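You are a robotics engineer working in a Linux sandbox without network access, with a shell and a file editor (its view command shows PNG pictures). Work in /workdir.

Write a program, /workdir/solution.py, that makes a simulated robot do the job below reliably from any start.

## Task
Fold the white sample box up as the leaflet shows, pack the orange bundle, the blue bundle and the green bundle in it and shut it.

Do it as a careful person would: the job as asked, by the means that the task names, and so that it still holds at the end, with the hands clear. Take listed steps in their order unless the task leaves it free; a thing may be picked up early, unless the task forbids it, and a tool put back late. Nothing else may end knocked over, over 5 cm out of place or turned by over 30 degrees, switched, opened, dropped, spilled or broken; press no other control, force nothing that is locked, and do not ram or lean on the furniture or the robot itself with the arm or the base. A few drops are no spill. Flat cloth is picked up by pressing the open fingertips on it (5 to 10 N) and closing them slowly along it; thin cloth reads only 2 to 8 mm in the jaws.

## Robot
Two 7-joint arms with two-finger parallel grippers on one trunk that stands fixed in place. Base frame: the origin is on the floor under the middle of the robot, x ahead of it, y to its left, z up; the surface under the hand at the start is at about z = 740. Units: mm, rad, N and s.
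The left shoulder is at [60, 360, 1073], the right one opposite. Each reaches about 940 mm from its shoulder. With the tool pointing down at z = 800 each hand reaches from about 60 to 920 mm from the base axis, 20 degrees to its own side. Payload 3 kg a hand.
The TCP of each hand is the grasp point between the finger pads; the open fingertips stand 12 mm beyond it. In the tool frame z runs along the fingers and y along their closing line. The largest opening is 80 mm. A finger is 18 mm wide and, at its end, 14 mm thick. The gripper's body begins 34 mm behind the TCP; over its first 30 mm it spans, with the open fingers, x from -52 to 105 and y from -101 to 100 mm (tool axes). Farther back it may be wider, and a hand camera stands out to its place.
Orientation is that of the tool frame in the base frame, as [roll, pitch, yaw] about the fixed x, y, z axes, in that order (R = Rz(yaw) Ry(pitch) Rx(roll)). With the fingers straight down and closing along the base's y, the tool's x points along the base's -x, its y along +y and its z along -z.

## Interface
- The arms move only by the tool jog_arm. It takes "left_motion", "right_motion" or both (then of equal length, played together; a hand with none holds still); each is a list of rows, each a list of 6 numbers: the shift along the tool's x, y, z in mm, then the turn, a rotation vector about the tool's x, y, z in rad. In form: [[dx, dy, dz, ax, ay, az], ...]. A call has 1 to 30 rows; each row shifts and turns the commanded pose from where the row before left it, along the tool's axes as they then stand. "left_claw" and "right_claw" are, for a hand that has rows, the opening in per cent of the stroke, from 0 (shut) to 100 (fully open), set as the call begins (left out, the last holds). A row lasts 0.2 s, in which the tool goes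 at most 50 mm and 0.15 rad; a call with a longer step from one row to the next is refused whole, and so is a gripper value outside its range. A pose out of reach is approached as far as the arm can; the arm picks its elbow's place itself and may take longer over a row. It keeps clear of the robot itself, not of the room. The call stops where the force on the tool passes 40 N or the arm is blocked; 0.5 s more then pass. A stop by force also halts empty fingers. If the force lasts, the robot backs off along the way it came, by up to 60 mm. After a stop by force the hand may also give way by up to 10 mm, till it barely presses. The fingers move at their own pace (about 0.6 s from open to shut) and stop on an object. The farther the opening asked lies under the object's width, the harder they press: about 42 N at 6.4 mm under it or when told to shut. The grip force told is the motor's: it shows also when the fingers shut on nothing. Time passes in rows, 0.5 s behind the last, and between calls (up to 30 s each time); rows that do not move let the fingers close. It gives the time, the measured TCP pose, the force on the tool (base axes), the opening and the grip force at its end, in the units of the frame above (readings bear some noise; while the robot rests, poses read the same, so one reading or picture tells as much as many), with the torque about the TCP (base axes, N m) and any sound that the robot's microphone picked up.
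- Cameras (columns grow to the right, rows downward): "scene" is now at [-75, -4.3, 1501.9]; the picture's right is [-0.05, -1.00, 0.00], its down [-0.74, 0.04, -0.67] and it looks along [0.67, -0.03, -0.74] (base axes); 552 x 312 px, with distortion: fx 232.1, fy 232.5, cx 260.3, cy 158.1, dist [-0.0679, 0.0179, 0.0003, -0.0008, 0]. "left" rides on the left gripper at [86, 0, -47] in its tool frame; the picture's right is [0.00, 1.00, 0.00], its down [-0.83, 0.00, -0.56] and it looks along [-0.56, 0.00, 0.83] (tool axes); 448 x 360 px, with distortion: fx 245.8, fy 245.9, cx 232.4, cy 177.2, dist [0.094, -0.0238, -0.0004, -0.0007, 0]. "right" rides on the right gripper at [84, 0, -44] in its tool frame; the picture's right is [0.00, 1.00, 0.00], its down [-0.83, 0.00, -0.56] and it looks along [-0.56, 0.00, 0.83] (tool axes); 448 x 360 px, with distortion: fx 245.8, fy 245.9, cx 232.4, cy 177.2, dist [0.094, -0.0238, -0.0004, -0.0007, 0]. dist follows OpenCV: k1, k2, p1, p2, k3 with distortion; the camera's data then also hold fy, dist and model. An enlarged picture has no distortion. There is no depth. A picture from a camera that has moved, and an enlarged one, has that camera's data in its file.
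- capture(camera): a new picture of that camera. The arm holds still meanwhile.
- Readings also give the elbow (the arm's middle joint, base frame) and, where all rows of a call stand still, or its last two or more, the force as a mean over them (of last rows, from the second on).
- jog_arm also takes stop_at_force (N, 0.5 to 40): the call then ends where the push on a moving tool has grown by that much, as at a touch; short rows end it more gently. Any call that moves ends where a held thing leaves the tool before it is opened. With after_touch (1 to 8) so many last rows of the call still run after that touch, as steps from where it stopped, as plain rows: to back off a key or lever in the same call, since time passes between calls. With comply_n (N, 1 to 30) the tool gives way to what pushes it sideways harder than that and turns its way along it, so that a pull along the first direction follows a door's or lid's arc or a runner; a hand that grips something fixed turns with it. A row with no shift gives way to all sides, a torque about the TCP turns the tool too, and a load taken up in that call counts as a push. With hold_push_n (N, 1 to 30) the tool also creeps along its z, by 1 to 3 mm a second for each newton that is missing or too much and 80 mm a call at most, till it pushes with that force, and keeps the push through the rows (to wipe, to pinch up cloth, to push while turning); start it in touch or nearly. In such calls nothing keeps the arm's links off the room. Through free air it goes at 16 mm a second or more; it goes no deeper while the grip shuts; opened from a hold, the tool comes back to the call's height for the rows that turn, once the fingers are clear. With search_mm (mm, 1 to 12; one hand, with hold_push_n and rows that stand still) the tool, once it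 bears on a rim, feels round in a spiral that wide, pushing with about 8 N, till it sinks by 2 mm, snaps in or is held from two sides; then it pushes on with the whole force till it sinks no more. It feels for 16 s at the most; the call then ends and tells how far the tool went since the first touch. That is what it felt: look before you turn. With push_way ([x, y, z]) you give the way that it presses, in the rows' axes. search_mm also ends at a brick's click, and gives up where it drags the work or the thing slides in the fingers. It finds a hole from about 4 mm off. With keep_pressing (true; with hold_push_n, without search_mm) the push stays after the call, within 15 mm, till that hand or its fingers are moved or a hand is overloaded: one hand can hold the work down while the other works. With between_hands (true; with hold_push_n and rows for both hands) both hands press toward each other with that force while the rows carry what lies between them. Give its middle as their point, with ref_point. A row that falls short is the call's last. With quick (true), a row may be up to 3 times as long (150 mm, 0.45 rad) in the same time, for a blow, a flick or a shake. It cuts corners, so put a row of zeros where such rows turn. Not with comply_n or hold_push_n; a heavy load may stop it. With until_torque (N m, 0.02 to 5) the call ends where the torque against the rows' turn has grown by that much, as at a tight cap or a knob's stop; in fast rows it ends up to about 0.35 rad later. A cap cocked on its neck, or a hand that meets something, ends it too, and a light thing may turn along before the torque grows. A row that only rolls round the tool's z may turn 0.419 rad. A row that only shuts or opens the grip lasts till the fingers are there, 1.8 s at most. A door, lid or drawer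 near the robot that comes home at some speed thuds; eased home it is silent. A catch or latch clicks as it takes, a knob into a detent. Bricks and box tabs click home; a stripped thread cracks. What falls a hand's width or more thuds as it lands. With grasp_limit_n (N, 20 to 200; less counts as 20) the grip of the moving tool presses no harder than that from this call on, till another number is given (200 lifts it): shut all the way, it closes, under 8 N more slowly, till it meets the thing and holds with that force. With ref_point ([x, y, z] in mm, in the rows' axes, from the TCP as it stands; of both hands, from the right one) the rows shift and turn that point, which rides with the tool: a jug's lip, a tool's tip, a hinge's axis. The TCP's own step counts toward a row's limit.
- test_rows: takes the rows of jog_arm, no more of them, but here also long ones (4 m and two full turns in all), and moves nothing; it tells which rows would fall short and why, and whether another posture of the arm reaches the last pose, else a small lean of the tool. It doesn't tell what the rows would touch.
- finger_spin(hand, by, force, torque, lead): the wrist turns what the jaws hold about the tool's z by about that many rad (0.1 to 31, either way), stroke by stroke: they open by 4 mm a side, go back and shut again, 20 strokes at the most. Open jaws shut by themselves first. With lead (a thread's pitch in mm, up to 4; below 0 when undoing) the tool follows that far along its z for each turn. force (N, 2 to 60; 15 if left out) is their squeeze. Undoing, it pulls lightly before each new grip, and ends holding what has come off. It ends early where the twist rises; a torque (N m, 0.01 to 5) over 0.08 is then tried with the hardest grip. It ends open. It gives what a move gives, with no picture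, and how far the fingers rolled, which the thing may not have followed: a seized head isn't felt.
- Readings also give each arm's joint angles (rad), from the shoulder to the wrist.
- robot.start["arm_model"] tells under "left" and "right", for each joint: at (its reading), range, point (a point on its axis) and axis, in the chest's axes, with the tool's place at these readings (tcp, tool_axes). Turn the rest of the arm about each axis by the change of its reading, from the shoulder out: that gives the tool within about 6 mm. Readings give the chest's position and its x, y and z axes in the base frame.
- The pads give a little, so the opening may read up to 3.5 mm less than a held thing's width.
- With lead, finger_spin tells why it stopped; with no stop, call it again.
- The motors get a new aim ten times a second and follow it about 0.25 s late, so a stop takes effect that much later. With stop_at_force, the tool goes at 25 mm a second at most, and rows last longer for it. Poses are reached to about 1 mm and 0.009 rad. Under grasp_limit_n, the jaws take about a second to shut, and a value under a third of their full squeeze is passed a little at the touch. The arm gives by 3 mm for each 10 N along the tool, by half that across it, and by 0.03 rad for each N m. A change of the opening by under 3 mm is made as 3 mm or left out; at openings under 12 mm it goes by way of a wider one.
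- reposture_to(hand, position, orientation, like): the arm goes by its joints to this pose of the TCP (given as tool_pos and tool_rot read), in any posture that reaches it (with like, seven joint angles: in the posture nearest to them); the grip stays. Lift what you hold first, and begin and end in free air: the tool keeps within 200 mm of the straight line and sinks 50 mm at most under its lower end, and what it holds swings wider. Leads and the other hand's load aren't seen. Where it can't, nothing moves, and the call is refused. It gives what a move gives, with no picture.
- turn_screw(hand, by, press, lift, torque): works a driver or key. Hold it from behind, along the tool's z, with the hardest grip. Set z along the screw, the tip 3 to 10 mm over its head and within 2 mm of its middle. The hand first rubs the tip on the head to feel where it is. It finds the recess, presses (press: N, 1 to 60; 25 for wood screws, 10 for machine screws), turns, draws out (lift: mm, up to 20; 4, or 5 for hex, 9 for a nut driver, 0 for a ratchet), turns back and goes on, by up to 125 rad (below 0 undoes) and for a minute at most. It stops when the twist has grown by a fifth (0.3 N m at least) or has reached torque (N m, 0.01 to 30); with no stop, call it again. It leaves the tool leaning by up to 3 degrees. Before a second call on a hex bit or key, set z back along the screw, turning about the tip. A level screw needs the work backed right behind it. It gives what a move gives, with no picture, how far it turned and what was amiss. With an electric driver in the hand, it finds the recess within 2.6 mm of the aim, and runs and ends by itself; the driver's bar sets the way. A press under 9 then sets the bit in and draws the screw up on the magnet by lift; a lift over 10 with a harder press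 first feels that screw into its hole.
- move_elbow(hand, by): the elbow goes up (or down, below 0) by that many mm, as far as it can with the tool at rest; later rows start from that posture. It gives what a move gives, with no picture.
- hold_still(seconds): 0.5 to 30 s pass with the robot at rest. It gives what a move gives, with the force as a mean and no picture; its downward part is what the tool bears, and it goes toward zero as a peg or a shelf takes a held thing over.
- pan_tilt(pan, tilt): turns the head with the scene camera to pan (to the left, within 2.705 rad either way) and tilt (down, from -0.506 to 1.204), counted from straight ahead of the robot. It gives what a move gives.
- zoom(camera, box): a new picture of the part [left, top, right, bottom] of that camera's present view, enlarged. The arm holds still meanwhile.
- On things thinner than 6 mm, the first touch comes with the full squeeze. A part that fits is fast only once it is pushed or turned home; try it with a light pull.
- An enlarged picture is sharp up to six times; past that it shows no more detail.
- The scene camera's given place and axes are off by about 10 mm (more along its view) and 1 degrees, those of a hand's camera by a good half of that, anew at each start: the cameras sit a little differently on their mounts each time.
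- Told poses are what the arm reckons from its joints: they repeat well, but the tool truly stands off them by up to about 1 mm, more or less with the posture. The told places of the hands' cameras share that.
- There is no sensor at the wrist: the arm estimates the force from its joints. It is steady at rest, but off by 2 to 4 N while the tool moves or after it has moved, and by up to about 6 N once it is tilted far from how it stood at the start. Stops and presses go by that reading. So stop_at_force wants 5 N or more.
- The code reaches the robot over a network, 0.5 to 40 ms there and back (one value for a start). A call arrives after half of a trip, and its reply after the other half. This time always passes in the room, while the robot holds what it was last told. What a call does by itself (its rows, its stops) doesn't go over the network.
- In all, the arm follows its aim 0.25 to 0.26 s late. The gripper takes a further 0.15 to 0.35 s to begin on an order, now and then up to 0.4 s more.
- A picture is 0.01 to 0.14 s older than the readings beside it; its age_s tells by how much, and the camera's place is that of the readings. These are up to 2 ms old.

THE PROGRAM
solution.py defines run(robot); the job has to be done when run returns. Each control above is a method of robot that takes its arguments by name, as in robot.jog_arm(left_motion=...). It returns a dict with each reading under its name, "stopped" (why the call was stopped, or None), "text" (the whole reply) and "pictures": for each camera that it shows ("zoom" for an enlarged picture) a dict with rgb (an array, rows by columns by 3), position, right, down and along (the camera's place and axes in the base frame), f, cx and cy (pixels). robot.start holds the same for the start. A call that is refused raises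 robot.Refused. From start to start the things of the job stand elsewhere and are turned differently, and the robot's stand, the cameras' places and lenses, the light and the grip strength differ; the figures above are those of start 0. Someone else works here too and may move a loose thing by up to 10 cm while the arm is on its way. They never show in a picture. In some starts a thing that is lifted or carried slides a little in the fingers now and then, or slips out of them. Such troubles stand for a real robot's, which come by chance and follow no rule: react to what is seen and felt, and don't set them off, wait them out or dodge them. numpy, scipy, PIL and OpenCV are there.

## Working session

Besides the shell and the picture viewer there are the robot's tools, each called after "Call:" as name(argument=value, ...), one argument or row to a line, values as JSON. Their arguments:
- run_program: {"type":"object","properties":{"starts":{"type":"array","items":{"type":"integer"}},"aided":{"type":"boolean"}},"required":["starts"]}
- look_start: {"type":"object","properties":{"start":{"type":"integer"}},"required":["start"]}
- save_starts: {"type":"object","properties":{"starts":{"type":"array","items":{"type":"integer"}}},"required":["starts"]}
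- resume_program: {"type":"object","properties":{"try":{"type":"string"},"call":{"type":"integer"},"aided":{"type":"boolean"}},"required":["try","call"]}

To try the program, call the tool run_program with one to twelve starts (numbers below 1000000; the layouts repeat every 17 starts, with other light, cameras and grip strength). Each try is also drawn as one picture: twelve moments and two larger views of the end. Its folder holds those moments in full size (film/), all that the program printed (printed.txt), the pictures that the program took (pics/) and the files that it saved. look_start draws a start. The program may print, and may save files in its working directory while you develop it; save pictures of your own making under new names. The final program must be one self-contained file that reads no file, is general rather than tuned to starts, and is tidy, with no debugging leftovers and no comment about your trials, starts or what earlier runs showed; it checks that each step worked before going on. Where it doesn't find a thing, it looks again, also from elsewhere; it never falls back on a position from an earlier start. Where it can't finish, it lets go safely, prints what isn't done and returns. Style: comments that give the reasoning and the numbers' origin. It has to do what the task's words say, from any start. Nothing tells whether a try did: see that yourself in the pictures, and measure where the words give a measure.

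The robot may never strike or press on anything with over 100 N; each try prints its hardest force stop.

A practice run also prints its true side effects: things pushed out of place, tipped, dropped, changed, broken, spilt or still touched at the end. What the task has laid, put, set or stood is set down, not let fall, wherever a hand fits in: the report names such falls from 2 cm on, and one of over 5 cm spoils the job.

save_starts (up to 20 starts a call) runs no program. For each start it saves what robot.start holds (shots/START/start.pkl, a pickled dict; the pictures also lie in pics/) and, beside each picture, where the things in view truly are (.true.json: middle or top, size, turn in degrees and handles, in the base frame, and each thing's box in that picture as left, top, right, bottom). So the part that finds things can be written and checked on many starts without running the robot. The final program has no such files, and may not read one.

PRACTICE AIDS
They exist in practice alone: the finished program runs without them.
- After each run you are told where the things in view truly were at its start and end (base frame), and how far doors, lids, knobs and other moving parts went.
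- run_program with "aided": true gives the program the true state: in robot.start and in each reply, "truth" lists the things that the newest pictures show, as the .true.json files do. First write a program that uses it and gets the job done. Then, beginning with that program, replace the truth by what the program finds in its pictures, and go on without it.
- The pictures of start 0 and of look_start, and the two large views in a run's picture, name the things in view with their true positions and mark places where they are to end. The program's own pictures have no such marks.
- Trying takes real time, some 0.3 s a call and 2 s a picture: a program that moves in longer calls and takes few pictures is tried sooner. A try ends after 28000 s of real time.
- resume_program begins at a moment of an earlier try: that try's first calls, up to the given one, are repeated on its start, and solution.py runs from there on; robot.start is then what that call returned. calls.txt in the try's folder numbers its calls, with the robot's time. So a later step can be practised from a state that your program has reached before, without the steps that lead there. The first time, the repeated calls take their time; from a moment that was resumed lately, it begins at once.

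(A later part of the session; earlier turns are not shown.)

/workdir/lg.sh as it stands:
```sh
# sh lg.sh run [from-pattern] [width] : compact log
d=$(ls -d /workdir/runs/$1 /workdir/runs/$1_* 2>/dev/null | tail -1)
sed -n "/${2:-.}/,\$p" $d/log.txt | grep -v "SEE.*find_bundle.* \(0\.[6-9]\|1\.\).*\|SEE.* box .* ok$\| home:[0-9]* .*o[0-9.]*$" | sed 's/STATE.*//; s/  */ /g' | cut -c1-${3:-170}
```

Call:
resume_program(
  try="075_start1001",
  call=333,
  aided=true,
)

```text
start 1001: the program ran to its end; ended at 719 s after 72 calls; force stops 0; side effects: none; picture: runs/076_start1001/film.png
truly, at the start (base frame, mm): white sample box middle [591.0, -148.0, 741.0], turned -83.0 degrees; orange bundle middle [624.0, 118.0, 748.0], turned 5.0 degrees; white sample box inside top [593.0, -148.0, 743.0], turned -83.0 degrees; blue bundle middle [582.0, -363.0, 748.0], turned -2.0 degrees; green bundle middle [611.0, 210.0, 748.0], turned -1.0 degrees; wire staple middle [550.0, -455.0, 757.0], turned -90.0 degrees; black thumb nut middle [670.0, 308.0, 747.0], turned -90.0 degrees; white sample box right front ear middle [523.0, -311.0, 741.0], turned to -0.0 degrees (shut 90.0, open 0.0); wire staple middle [595.0, -455.0, 757.0], turned -90.0 degrees; black thumb nut middle [600.0, 308.0, 747.0], turned -90.0 degrees; black thumb nut middle [740.0, 308.0, 747.0], turned -90.0 degrees; white sample box right side middle [610.0, -300.0, 741.0], turned to 0.0 degrees (shut 90.0, open 0.0); wire staple middle [640.0, -455.0, 757.0], turned -90.0 degrees; clamp bar middle [670.0, 365.0, 744.0], turned 0.0 degrees; white sample box left back ear middle [660.0, 14.0, 741.0], turned to 0.0 degrees (shut 90.0, open 0.0); white sample box right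 back ear middle [697.0, -289.0, 741.0], turned to 0.0 degrees (shut 90.0, open 0.0)
truly, at the end (base frame, mm): white sample box middle [529.0, -113.0, 741.0], turned -91.0 degrees; orange bundle middle [531.0, -113.0, 751.0], turned -90.0 degrees; white sample box inside top [531.0, -113.0, 743.0], turned -91.0 degrees; blue bundle middle [588.0, -371.0, 748.0], turned 0.0 degrees; green bundle middle [611.0, 211.0, 748.0], turned -2.0 degrees; wire staple middle [550.0, -455.0, 757.0], turned -90.0 degrees; scrap tray middle [490.0, 410.0, 752.0], turned -90.0 degrees; wire staple middle [595.0, -455.0, 757.0], turned -90.0 degrees; wire staple middle [640.0, -455.0, 757.0], turned -90.0 degrees; black thumb nut middle [600.0, 308.0, 747.0], turned -90.0 degrees; white sample box right side middle [527.0, -239.0, 768.0], turned to 90.8 degrees (shut 90.0, open 0.0); clamp bar middle [670.0, 365.0, 744.0], turned 0.0 degrees; long squeegee middle [663.0, 540.0, 768.0], turned -90.0 degrees; black thumb nut middle [670.0, 308.0, 747.0], turned -90.0 degrees; white sample box right back ear middle [588.0, -211.0, 768.0], turned to 85.7 degrees (shut 90.0, open 0.0); notched rail middle [520.0, -655.0, 753.0], turned -90.0 degrees
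truly, parts that move: white sample box right front ear turns from 90 (shut) to 0 (open) degrees: -0 at the start, -0 to -0 on the way, -0 at the end; white sample box right side turns from 90 (shut) to 0 (open) degrees: 0 at the start, 0 to 90.8 on the way, 90.8 at the end; white sample box left back ear turns from 90 (shut) to 0 (open) degrees: 0 at the start, 0 to 86.3 on the way, 86.3 at the end; white sample box right back ear turns from 90 (shut) to 0 (open) degrees: 0 at the start, 0 to 85.8 on the way, 85.7 at the end; white sample box left side turns from 90 (shut) to 0 (open) degrees: 90.6 at the start, 90.6 to 90.8 on the way, 90.8 at the end; white sample box left lid wing turns from 90 (shut) to 0 (open) degrees: 96.6 at the start, 96.6 to 96.6 on the way, 96.6 at the end; white sample box back wall turns from 90 (shut) to 0 (open) degrees: -0 at the start, -0.1 to -0 on the way, 0 at the end; white sample box lid turns from 90 (shut) to 0 (open) degrees: 0 at the start, 0 to 0.2 on the way, 0.2 at the end
While making room: stopped in row 4 (left hand): the held thing left the tool; the commanded pose is now the measured one
```

```bash
cd /workdir && sh lg.sh 076 . 200 | grep -v "let_go"
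```

```text
#334 t535 picture:850 capture box=(529,-113,-1,0) or=(598,31,764,-35,92) bl=(588,-371,748,0,0) gr=(611,210,748,-1,0) RS=90.8 RB=85.7
 SEE found_bundle:1000 find_bundle orange [618.3 250.9 -1.1] 0.44
 SEE found_bundle:1009 find_bundle orange [504.6 208.1 181.7] 0.57
 SEE found_bundle:1009 find_bundle orange [ 451.1 -358.5 91.8] 0.54
 SEE found_bundle:1009 find_bundle orange [ 588.8 -356.5 -0.1] 0.54
#338 t542 hand_picture:867 r F[-1 0 -1] d[-0.3 0.1 -2.3] o79.8 WT=85.4 LS=90.8 IW=93.7 LB=86.3 FW=89.5 BW=-0.1 LW=96.6
#339 t544 hand_picture:867 r F[-1 0 -1] d[-0.3 -0.4 -0.6] o79.8
 SEE found_bundle:1015 find_bundle_astray orange [597.6 31.8 325.1 3. 0. 0. ] fit=1.00 flip -90
#343 t563 zoom:860 zoom RW=97.1
 SEE found_bundle:1000 find_bundle orange [526. 253.9 -2.1] 0.40
 SEE found_bundle:1009 find_bundle orange [504.6 208.3 181.5] 0.56
 SEE found_bundle:1009 find_bundle orange [ 450.8 -358.5 92. ] 0.54
#346 t572 hand_picture:867 r F[-2 -1 1] d[-0.1 0.5 0.3] o79.8
 SEE found_bundle:1015 find_bundle_astray orange [597.5 31.8 325.2 3. 0. 0. ] fit=1.00 flip -90
 way_in ('orange', 1) (36, np.float64(1.3617964745956606))
#352 t595 take:1209 l F[0 0 1] d[ 0.8 -0.2 -0.2] o24.0 LID=0.2 TK=47.9
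#353 t596 descend:1135 l F[-1 2 0] d[ 0.4 1.1 -1.1] o24.0
#354 t597 take:1212 l F[-1 2 0] d[ 0.7 1.3 -0.8] o24.0
#355 t599 take:1213 l F[0 2 0] d[ 0.7 1.3 -0.6] o16.0 or=(599,32,765,-35,90)
#356 t601 move_bundle:1184 l F[-1 0 -1] d[-0.1 0.3 -0.2] o16.0 or=(599,123,834,0,90)
#357 t605 descend:1135 l F[2 0 1] d[0.3 1.2 0.5] o16.0 or=(599,124,763,0,90)
#358 t607 move_bundle:1200 l F[2 1 0] d[0.2 1.3 0. ] o34.0 or=(599,124,762,0,90)
#359 t610 move_bundle:1202 l F[0 1 0] d[ 1. 1.3 -0.1] o34.0 or=(597,94,762,-12,90)
#360 t612 move_bundle:1204 l F[ 1 1 -1] d[0.9 0.9 0. ] o25.0 or=(597,90,762,-13,90)
#361 t613 move_bundle:1205 l F[0 0 0] d[-0.4 -0.3 -0.4] o25.0
 SEE found_bundle:1000 find_bundle orange [530.7 252.9 178.6] 0.33
 SEE found_bundle:1009 find_bundle orange [504.6 208.4 181.6] 0.56
 SEE found_bundle:1009 find_bundle orange [ 451.1 -358.5 91.8] 0.53
 SEE found_bundle:1009 find_bundle orange [ 589. -356.4 -0.1] 0.53
#365 t623 hand_picture:867 l F[1 1 0] d[ 3.1 -0. -3.3] o80.0
#366 t624 hand_picture:867 l F[1 1 0] d[-0.4 -0.2 0.3] o80.0
 SEE found_bundle:1015 find_bundle_astray orange [594. 89.3 346.7 3. 0. 0. ] fit=1.00 flip -90
 way_in ('orange', 1) (0, np.float64(38.13117259957163))
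#371 t647 take:1209 l F[0 0 1] d[ 0.1 -1.3 1.2] o61.0
#372 t649 descend:1135 l F[0 1 0] d[-0.2 -0.6 0.7] o61.0
#373 t650 take:1212 l F[0 1 0] d[-0.1 -0.4 0.6] o61.0
#374 t653 take:1213 l F[-1 2 1] d[-0.1 -0.3 0.5] o16.0 or=(597,88,762,-13,90)
#375 t654 move_bundle:1184 l F[2 1 0] d[-0.3 -0.6 0.7] o10.0 or=(603,143,748,-15,180) gr=(611,211,748,-2,0) STOP stopped in row 4 (left hand): the held thing left the tool; the commanded pose is now t
#376 t656 move_bundle:1204 l F[ 2 1 -1] d[0. 0.1 0.2] o25.1
#377 t658 move_bundle:1205 l F[ 0 2 -1] d[-0.1 0.8 -0.1] o25.1
PRINT While making room: stopped in row 4 (left hand): the held thing left the tool; the commanded pose is now the measured one
 SEE found_bundle:1000 find_bundle orange [525.2 255.5 -1.9] 0.41
 SEE found_bundle:1009 find_bundle orange [ 451.2 -358.6 91.8] 0.53
 SEE found_bundle:1009 find_bundle orange [ 589.1 -356.6 -0.1] 0.54
#384 t675 hand_picture:867 l F[0 3 1] d[ 0.8 -0.4 -0.6] o80.0
 SEE found_bundle:1015 find_bundle_astray orange [600.2 142.5 -15.3 3. 0. 0. ] fit=0.87 flip 180
 way_in ('orange', 1) (0, np.float64(3.3935984605294323))
#390 t700 take:1209 l F[1 0 1] d[ 0.5 -0.1 -0.7] o54.0
#391 t702 descend:1135 l F[0 0 0] d[-0.4 0.2 0.1] o54.0
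#392 t703 take:1212 l F[0 0 0] d[-0.4 0.2 0. ] o54.0
#393 t705 take:1213 l F[0 0 0] d[-0.5 0.2 0. ] o43.6 or=(603,142,748,-15,180)
#394 t708 move_bundle:1184 l F[-2 1 -1] d[ 0.1 -0.1 -0.6] o43.6 or=(531,-116,817,-90,180)
#395 t708 zoom:860 zoom or=(531,-116,817,-91,180)
#397 t709 move_bundle:1187 l F[ 0 1 -1] d[ 0.6 -0.2 -0.3] o43.6 or=(532,-114,817,-90,180)
#398 t712 descend:1135 l F[0 1 0] d[-0.4 0.5 -0.2] o43.6 or=(531,-113,752,-90,180)
#399 t714 move_bundle:1204 l F[0 1 1] d[-0.4 0.5 -0.2] o53.6 or=(531,-113,751,-90,180)
#400 t715 move_bundle:1205 l F[1 1 0] d[ 0.6 -0.4 0.1] o53.6
 SEE bundle_near:973 find_bundle orange [ 527.7 -112.5 89.2] 0.00
```

```bash
cd /workdir && wc -l src/*.py && cat src/p4.py | sed -n 1,420p
```

```text
   77 src/dev.py
  104 src/p1.py
  470 src/p2.py
  229 src/p3.py
  976 src/p4.py
 1856 total


# ---------------------------------------------------------------- the job

COLOURS = ("orange", "blue", "green")
# The middle of a wing's straight edge.
WING_U = 187
WING_ROOM = [TRAY_ROOM, *(finger_patch(side, WING_U, WING_V) for side in NAME)]
# A crease keeps 0.59 of the angle that it was held at for 8 s, and stays wherever it is
# left up to 8 degrees short of that.
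HOLD_SECONDS = 8
# Fingertips this high above a bundle's underside pass over the flat card beside it.  At the
# greater height the hand's body passes over a side, and the pads still have 6 mm of the bundle.
GRIP_Z, HIGH_GRIP = 5, 9.5
# A carried bundle's underside: 15 mm above the walls, or 8 mm above another bundle.
HIGH, LOW = 72, 24
# The stack's place: the middle between the inner wall with the tuck and the back ears.
STACK_U = 3
# An opening that holds the card with half of the full squeeze.
PINCH = 1.5
# The height of the folded front wall's top, which is also that of the shut lid.
WALL_TOP = 58.5
LID_PANELS = ["back wall", "lid", "tuck", ("wing", 1), ("wing", -1)]
# Where back wall and lid come to rest when they are let go on the way up: first the wall's
# crease yields, then the lid's, and at last the tuck or the wings hold both.
LID_STATES = [*((wall, wall / 8) for wall in range(0, 45, 3)), *itertools.product((45, 48), range(6, 58, 2)),
              *itertools.product((84, 88), range(60, 94, 2))]


def on_tuck(wall, lid, tuck, radius, out=0):
    """For these three folds, the (u, z) of a point that far along the tuck and outside it."""
    angle = wall + lid + tuck
    return (vec(FLOOR_U, HALF) + WALL * heading(wall) + (TUCK_U - LID_U) * heading(wall + lid)
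            + radius * heading(angle) + out * heading(angle - 90))


class Eyes:
    """Knows where the box, the mat and the bundles are."""

    def __init__(self, robot):
        self.arms = Arms(robot)
        self.fix = dict.fromkeys(("scene", "left", "right"), np.zeros(6))
        self.scene = self.box = self.mat = self.mat_half = self.white = None
        self.folds, self.bundles, self.flips, self.packed = {}, {}, dict.fromkeys(COLOURS, 0), []

    def picture(self, camera):
        return View(self.arms.call("capture", camera=camera)["pictures"][camera], self.fix[camera])

    def zoom(self, pose, u0, u1, half_width, heights=(0,)):
        """An enlarged scene picture of a block that is given in the frame of pose."""
        pixels = self.scene.project(place(pose, list(itertools.product((u0, u1), (-half_width, half_width), heights))))
        size = vec(*self.scene.white.shape[::-1])
        middle = (pixels.min(0) + pixels.max(0)) / 2
        half = np.clip(np.ptp(pixels, axis=0) / 2, size / 12, size / 2)
        middle = np.clip(middle, half, size - half)
        part = np.r_[middle - half, middle + half].round().astype(int).tolist()
        return View(self.arms.call("zoom", camera="scene", box=part)["pictures"]["zoom"], self.fix["scene"])

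    def zoom_on_box(self, names=PANELS):
        u, v = np.concatenate([PANELS[name][3] for name in names]).T
        return self.zoom(self.box, u.min() - 15, u.max() + 15, np.abs(v).max() + 15, (0, 60))

    def hand_picture(self, hand, over, axes):
        self.arms.fly({hand: [(over, axes)]}, {hand: 80}, still=2)
        return self.picture(NAME[hand])

    def wide_views(self):
        """Ever other looks at the whole mat: from the head, then from each hand."""
        self.arms.home()
        yield self.zoom(self.mat, -150, MAT_DEPTH + 20, self.mat_half + 70)
        for hand in NAME:
            view = self.hand_picture(hand, place(self.mat, (120, hand * 150, 330)), DOWN)
            self.arms.home()
            yield view

    def survey(self):
        """Find the flat blank, set the cameras right on it, then find the mat and the bundles."""
        for pan in (None, None, 0.0, 0.35, -0.35):
            self.arms.home()
            if pan is not None:
                self.arms.call("pan_tilt", pan=pan, tilt=0.83)
            self.scene = self.picture("scene")
            # The windows are wide because the camera is not yet set right.
            self.box, share = find_box(self.scene, {}, vec(620, 0), 400, np.arange(0.0, 360, 3), (8, 6, 5))
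            if share > 0.5 and self.calibrated() and self.found_mat():
                return self.look_at_bundles()
        raise Trouble("the flat box is not to be seen on its mat")

    def calibrated(self):
        shots = []
        middle = place(self.box, MIDDLE)
        for hand in NAME:
            # Two places far apart for each of two turns of the hand: the shifts show how
            # the camera is turned, the turns show how it is shifted.
            for ahead, aside, height, axes in ((140, 130, 250, across(hand)), (-170, 130, 230, across(hand)),
                                               (-130, 190, 300, DOWN), (-130, -130, 230, DOWN)):
                over = middle + vec(ahead, hand * aside, height)
                over[:2] = min(over[0], 730), hand * max(hand * over[1], -120)
                shots.append((NAME[hand], self.hand_picture(hand, over, axes)))
            self.arms.home()
        shots.append(("scene", self.zoom_on_box()))
        pose, fix, share = calibrate(shots, self.box)
        if share > 0.6:
            self.box, self.fix = pose, fix
            self.scene.correct(fix["scene"])
        return share > 0.6

    def found_mat(self):
        view = self.zoom((*place(self.box, MIDDLE)[:2], 0), -330, 400, 480)
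        card = place(self.box, [[(u, v, 2 * HALF) for u in range(-100, 201, 20) for v in range(-100, 101, 20)]])
        self.white = np.median(view.sample(view.rgb, view.project(card))[0], 0)
        self.mat, self.mat_half = find_mat(view, self.white, place(self.box, MIDDLE)) or (None, None)
        return self.mat is not None

    def look_at_box(self, unsure=()):
        """With the hands away, find the box again by all its panels but the unsure ones."""
        views = self.wide_views()
        for _ in range(4):
            self.box, share = self.refind_box(self.zoom_on_box(), unsure)
            if share > 0.45:
                return
            for view in itertools.islice(views, 1):
                self.box, _ = find_box(view, self.folds, place(self.mat, (150, 0, 0)), 300, np.arange(0.0, 360, 3))
        raise Trouble("the box is not to be seen")

    def refind_box(self, view, unsure=()):
        """The box's pose, where it was unless it fits clearly better elsewhere, and the fit."""
        here = fit_box(view, self.folds, self.box, unsure=unsure)
        if here[1] > 0.7:
            return here
        elsewhere = find_box(view, self.folds, self.box, 120, self.box[2] + np.arange(-30, 31, 3))[0]
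        elsewhere = fit_box(view, self.folds, elsewhere, unsure=unsure)
        return elsewhere if elsewhere[1] > here[1] + 0.1 else here

    def confirm_box(self):
        """With the hands over it and hiding much of it, make sure nobody has moved the box."""
        pose, share = self.refind_box(self.zoom_on_box(), ["tuck"])
        moved = np.abs(wrap(pose - self.box) * [1, 1, 2]).max() if share > 0.3 else 0
        # Such a look is good to 2 mm, and a hand that is already there may be 8 mm out.
        if moved > 2.5:
            self.box = pose
        if moved > 8:
            raise Trouble("the box has been moved")

    def close_views(self, names):
        """Ever other looks at some of the box's panels: from the head, then from each hand."""
        yield self.zoom_on_box([*names, "floor"])
        u, v, _ = np.concatenate([corners(self.folds, name) for name in names]).mean(0)
        for hand in NAME:
            view = self.hand_picture(hand, place(self.box, (u, v / 2, 240)) + vec(-70, hand * 50, 0), DOWN)
            self.arms.home()
            yield view

    def measure(self, *choices):
        """Measure folds (see fit_folds), note those of the clearest look and tell its clearness."""
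        names = [name for group, _ in choices for name in group]
        looks = []
        for view in self.close_views(names):
            for pose in (self.box, fit_box(view, self.folds, self.box, unsure=names)[0]):
                looks.append(fit_folds(view, pose, self.folds, *choices))
            self.folds, clearness = max(looks, key=lambda look: look[1])
            if clearness > CLEAR:
                break
        return clearness

    def bundle_near(self, colour, pose, reach=20):
        """A close look at a bundle that should lie level at pose; None if it doesn't."""
        view = self.zoom(pose, -125 - reach, 125 + reach, 30 + reach, (BUNDLE[2],))
        yaws = pose[2] + np.arange(-8, 9, 2)
        found, share = find_bundle(view, colour, self.white, pose, reach, yaws, self.flips[colour], pose[3])
        # In the hand, its body hides a third of the bundle.
        return found if share > 0.35 else None

    def on_edge(self, colour):
        return self.flips[colour] % 180 != 0

    def others(self, colour, height=0):
        """What the other bundles claim, of those that reach above that height."""
        return [(pose, [BUNDLE_PATCH]) for name, pose in self.bundles.items()
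                if name != colour and pose[3] + BUNDLE[2] > height]

    def on_something(self, colour, pose):
        """Whether a bundle at pose overlaps the box or another bundle by more than a few mm."""
        claims = [(self.box, footprint(self.folds)), *self.others(colour)]
        return gap(place(pose, BUNDLE_POINTS * [1, 0.7, 1]), claims) == 0

    def look_at_bundles(self):
        """Find the bundles that are still to be packed."""
        missing = [colour for colour in COLOURS if colour not in self.packed]
        for view in self.wide_views():
            missing = [colour for colour in missing if not self.found_bundle(colour, view)]
            if not missing:
                return
        raise Trouble(f"the {missing[0]} bundle is not to be seen")

    def found_bundle(self, colour, view):
        pose, share = find_bundle(view, colour, self.white, place(self.mat, (200, 0, 0)), 420, ALL_ROUND)
        # Print that lies flat agrees by two thirds or more.
        if share > 0.6 and not self.on_something(colour, pose):
            self.flips[colour] = 0
            close = self.bundle_near(colour, pose)
            self.bundles[colour] = pose if close is None else close
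            return True
        if share < 0.45:
            halves = place(self.mat, [(200, side * (self.mat_half - 200), 0) for side in NAME])
            bare = [find_bundle(view, colour, self.white, half, 200, ALL_ROUND, flip)
                    for half in halves for flip in (180, 90)]
            pose, _ = max((pose, share + 0.2), *bare, key=lambda result: result[1])
        # From a little to its side, one upright face shows as well.
        over = vec(min(pose[0] - 90, 700), pose[1] + 70 * np.sign(sin(2 * pose[2])), TABLE + 240)
        near_view = self.hand_picture(side_of(over), over, DOWN)
        pose, share, flip = find_bundle_astray(near_view, view, colour, self.white, pose)
        self.arms.home()
        if share < (0.6 if flip else 0.45):
            return False
        self.bundles[colour], self.flips[colour] = pose, flip
        return True


class Job(Eyes):
    """Does the steps of the leaflet, and packs the bundles before the lid is raised."""

    def at(self, u, v, z, axes, point=TIP * Z, box=None):
        """The pose that puts a point of the tool at a place; place and axes in the box frame."""
        box = self.box if box is None else box
        axes = turn(Z, box[2]) @ axes
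        return place(box, (u, v, z)) - axes @ point, axes

    def go(self, hand, *poses, jaws=None, **options):
        return self.arms.move({hand: list(poses)}, None if jaws is None else {hand: jaws}, **options)

    def attempt(self, action, done, what, tries=3):
        """Do a step until a look shows that it has worked."""
        for _ in range(tries):
            try:
                action()
            except Trouble as trouble:
                print(f"While trying to {what}: {trouble}")
                self.arms.let_go()
            self.arms.home()
            if done():
                return
        raise Trouble(f"could not {what}")

    @property
    def facing(self):
        """+1 while the lid lies away from the robot, -1 while it lies toward it."""
        return 1 if cos(self.box[2]) > 0 else -1

    @property
    def near_hand(self):
        return side_of(place(self.box, MIDDLE))

    def hold_down(self, hand, u, v, axes, force, z=2 * HALF):
        """Pin the card with the fingertips, for as long as this hand is left alone."""
        # The last rows are short, as card on a table is hard.
        self.go(hand, *(self.at(u, v, z + above, axes) for above in (15, 7, 3.5, 2, 0.8, -0.4, -1.7, -3)))
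        # Begun in the air, the press would overshoot; 3 mm too deep is some 10 N.
        self.go(hand, self.arms.aim[hand], still=3, hold_push_n=force, keep_pressing=True,
                push_way=(-Z @ self.arms.aim[hand][1]).tolist())
        if abs(self.arms.lag(hand)[2] - 3) > 4:
            raise Trouble("the holding fingers did not come down on the card")

    def lift_edge(self, hand, finger, length, bite, clearance):
        """Raise a flat flap to 60 degrees; finger(out, z) is the pose that has the working face
        of the finger that far from the crease and its tip that high.

        Nothing gets under a flap, so the finger leans on its cut edge, aiming bite too far,
        and takes it up by friction.  The tip passes clearance above the table.
        """
        def beside(z):
            return finger(length + 6, z)

        # An edge of 3 mm can't be met without feeling for the table first.
        if self.go(hand, beside(3), stop_at_force=9):
            raise Trouble("the fingers met something beside the flap")
        self.go(hand, beside(-2.5), step=0.9, still=1)
        low = (self.arms.pose(hand)[0] - beside(0)[0])[2] + clearance
        self.go(hand, beside(3))
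        self.arms.aim[hand] = self.arms.pose(hand)
        self.go(hand, beside(low))
        self.go(hand, finger(length - bite, low), step=3.5, still=1)
        self.go(hand, *(finger((length - bite) * cos(angle), low + (length - 4) * sin(angle))
                        for angle in (2, 5, 9, 14, 20, 27, 34, 42)))
        # The flap now stays at 20 degrees, and its edge can be taken 12 mm up the finger,
        # where it won't slip off.
        self.go(hand, beside(25), beside(low + 2), step=12)
        self.go(hand, *(finger((length - 5) * cos(angle), low + max(length * sin(angle) - 12, 2))
                        for angle in range(15, 61, 5)), step=5)

    # ------------------------------------------------------------ making room

    def clear(self, claims):
        """Move every bundle that lies in the way of the claims to a free place on the mat."""
        for _ in range(6):
            self.look_at_bundles()
            moves = self.ways_out(claims)
            if not moves:
                return
            try:
                self.move_bundle(*moves[0])
            except Trouble as trouble:
                print(f"While making room: {trouble}")
                self.arms.let_go()
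        raise Trouble("could not get the bundles out of the way")

    def ways_out(self, claims):
        """For each bundle in the way of the claims: its colour, a hand and the nearest free pose."""
        spots = place(self.mat, [(a, b, 0) for a in np.arange(90, MAT_DEPTH - 125, 12)
                                 for b in np.arange(10 - self.mat_half, self.mat_half - 9, 6)])
        bundles, moves = dict(self.bundles), []
        for colour, pose in self.bundles.items():
            in_the_way = gap(place(pose, BUNDLE_POINTS), claims) <= 2 or self.on_something(colour, pose)
            if colour in self.packed or not (in_the_way or self.on_edge(colour)):
                continue
            hand = side_of(pose[:2] - place(self.box, MIDDLE)[:2])
            others = [other for name, other in bundles.items() if name != colour]
            free = spots[reaches(hand, spots)]
            for points, taken in ((BUNDLE_POINTS, [(self.box, [*footprint(self.folds), TRAY_ROOM]), *claims]),
                                  (BUNDLE_POINTS, [(other, [BUNDLE_PATCH, GRIP_PATCH]) for other in others]),
                                  (GRIP_POINTS, [(other, [BUNDLE_PATCH]) for other in others])):
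                free = free[gap(free[:, None] + points, taken) > np.full(len(free), 20 if self.on_edge(colour) else 6)]
            if not len(free):
                raise Trouble(f"there is no free place for the {colour} bundle")
            spot = min(free, key=lambda spot: np.linalg.norm(spot[:2] - pose[:2]))
            bundles[colour] = lying(spot, pose[2] + wrap(-pose[2], 180))
            moves.append((colour, hand, bundles[colour]))
        return moves

    def descend(self, hand, pose, **options):
        """Go down to pose with care, and tell how far above it a touch has ended that."""
        self.go(hand, pose, stop_at_force=9, **options)
        return (self.arms.pose(hand)[0] - pose[0])[2]

    def way_in(self, colour, hand):
        """Where along a bundle, as near its middle as may be, the fingers have room to come
        down, and how much.  If something lies alongside all of it, that is beyond an end."""
        pose, options = self.bundles[colour], []
        fingers = GRIP_POINTS - np.sign(GRIP_POINTS) * Y * (BUNDLE[1] - section(self.flips[colour])[0]) / 2
        # A bundle that has come down on the box may have pushed a flap out of its place.
        enough = 1 if pose[3] < 8 else 15
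        for along in (-125, *range(-102, 103, 6), 125):
            points = place(pose, fingers + (along, 0, GRIP_Z))
            tips = points[:, 2].mean() - TABLE
            # A wall meets the finger at its root, which is 9 mm thicker.
            room = min(gap(points, self.others(colour, tips)),
                       gap(points, [(self.box, footprint(self.folds, tips))]) - 9)
            options.append((reaches(hand, points.mean(0)), min(room, enough) - abs(along) / 200, along, room))
        return max(options)[2:]

    def move_bundle(self, colour, hand, goal):
        """Take a bundle and lay it flat at goal, either end first."""
        def holding(pose, along):
            axes = turn(Z, pose[2]) @ turn(Y, pose[4])
            # Where one side of it lies lower, the tips go down with that side.
            above = grip + TIP - height / 2 - width / 2 * abs(sin(pose[5]))
            return (place(pose, (along, 0, height / 2)) + above * axes[:, 2],
                    axes @ turn(Z, wrist(hand, start) - start[2]) @ DOWN)

        def lowest_tips(pose):
            """The hand's body, 46 mm above the tips, has to clear the walls."""
            return 12 if gap(place(pose, BODY_POINTS + at * X), [(self.box, [TRAY_PATCH])]) < 5 else 0

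        def over(pose, level):
            return holding(lying(pose, pose[2], level), at)

        start, (width, height) = self.bundles[colour], section(self.flips[colour])
        entry, room = self.way_in(colour, hand)
        at = np.clip(entry, -102, 102)
        yaw = start[2] + wrist(hand, goal) - wrist(hand, start)
        # A bundle on its edge is set down 30 mm off, and tipped onto its back from there.
        backward = sin(self.flips[colour]) * turn(Z, yaw)[:, 1]
        goal = lying(goal[:2] - 30 * backward[:2], yaw, goal[3])
        grip = np.clip(lowest_tips(start) - start[3], GRIP_Z, HIGH_GRIP) + (height - BUNDLE[2]) / 2
        swept = np.concatenate([place(pose, BUNDLE_POINTS) for pose in np.linspace(start, goal, 12)])
        carry = HIGH if gap(swept, [(self.box, [RAISED_PATCH])]) == 0 else LOW
        grasp = holding(start, at)
        lifted = shifted(grasp, max(carry - start[3] + 111 * abs(sin(start[4])), 10) * Z)
        self.take(colour, hand, holding(start, entry), grasp, width, np.clip(room, 0, BUNDLE[1] + 10 - width))
        try:
            self.go(hand, lifted, over(goal, carry), step=40, carrying=True)
            if goal[3]:
                goal = self.aimed_anew(colour, goal)
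                self.go(hand, over(goal, carry), carrying=True)
            if self.descend(hand, over(goal, max(goal[3], lowest_tips(goal) - grip)), carrying=True) > 12:
                raise Trouble(f"the {colour} bundle came down on something")
        except Trouble:
            # A bundle that is still in the jaws is laid back where it came from.
            if abs(self.arms.reading(hand, "opening") - width) < 4:
                here = self.arms.aim[hand]
                self.go(hand, shifted(here, (lifted[0] - here[0]) * Z), lifted, carrying=True)
                self.descend(hand, grasp, carrying=True)
            raise
        else:
            if self.on_edge(colour):
                # As a loose fork round its top 10 mm, the jaws lead it well past its tipping point.
                self.arms.grip(hand, width + 18)
                top = over(goal, height - 10 - grip)
                self.go(hand, top, shifted(top, 45 * backward), step=5)
        finally:
            self.arms.grip(hand, width + 9, grasp_limit_n=200)
            self.arms.back_off(hand, 100 * Z)

    def take(self, colour, hand, entry, grasp, width, room):
        """Come down at entry, go on to grasp, which pushes aside what lies too close, and grip."""
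        self.arms.fly({hand: [shifted(entry, 90 * Z), shifted(entry, 30 * Z)]}, {hand: width + 7 + room})
        if self.descend(hand, entry) > 3:
            raise Trouble(f"the fingers met something on the way down to the {colour} bundle")
        self.go(hand, grasp, step=5)
        if abs(self.arms.grip(hand, 0, grasp_limit_n=25) - width) > 4:
            raise Trouble(f"the {colour} bundle is not between the jaws")

    def aimed_anew(self, colour, goal):
        """A bundle may have been shifted before the jaws shut, or have slid in them since.  With
        it held over goal, tell where the grip has to go instead."""
        self.confirm_box()
        held = self.bundle_near(colour, lying(goal, goal[2], HIGH), 100)
        if held is None:
            raise Trouble(f"the {colour} bundle is not to be seen in the hand")
        along = heading(goal[2])
```

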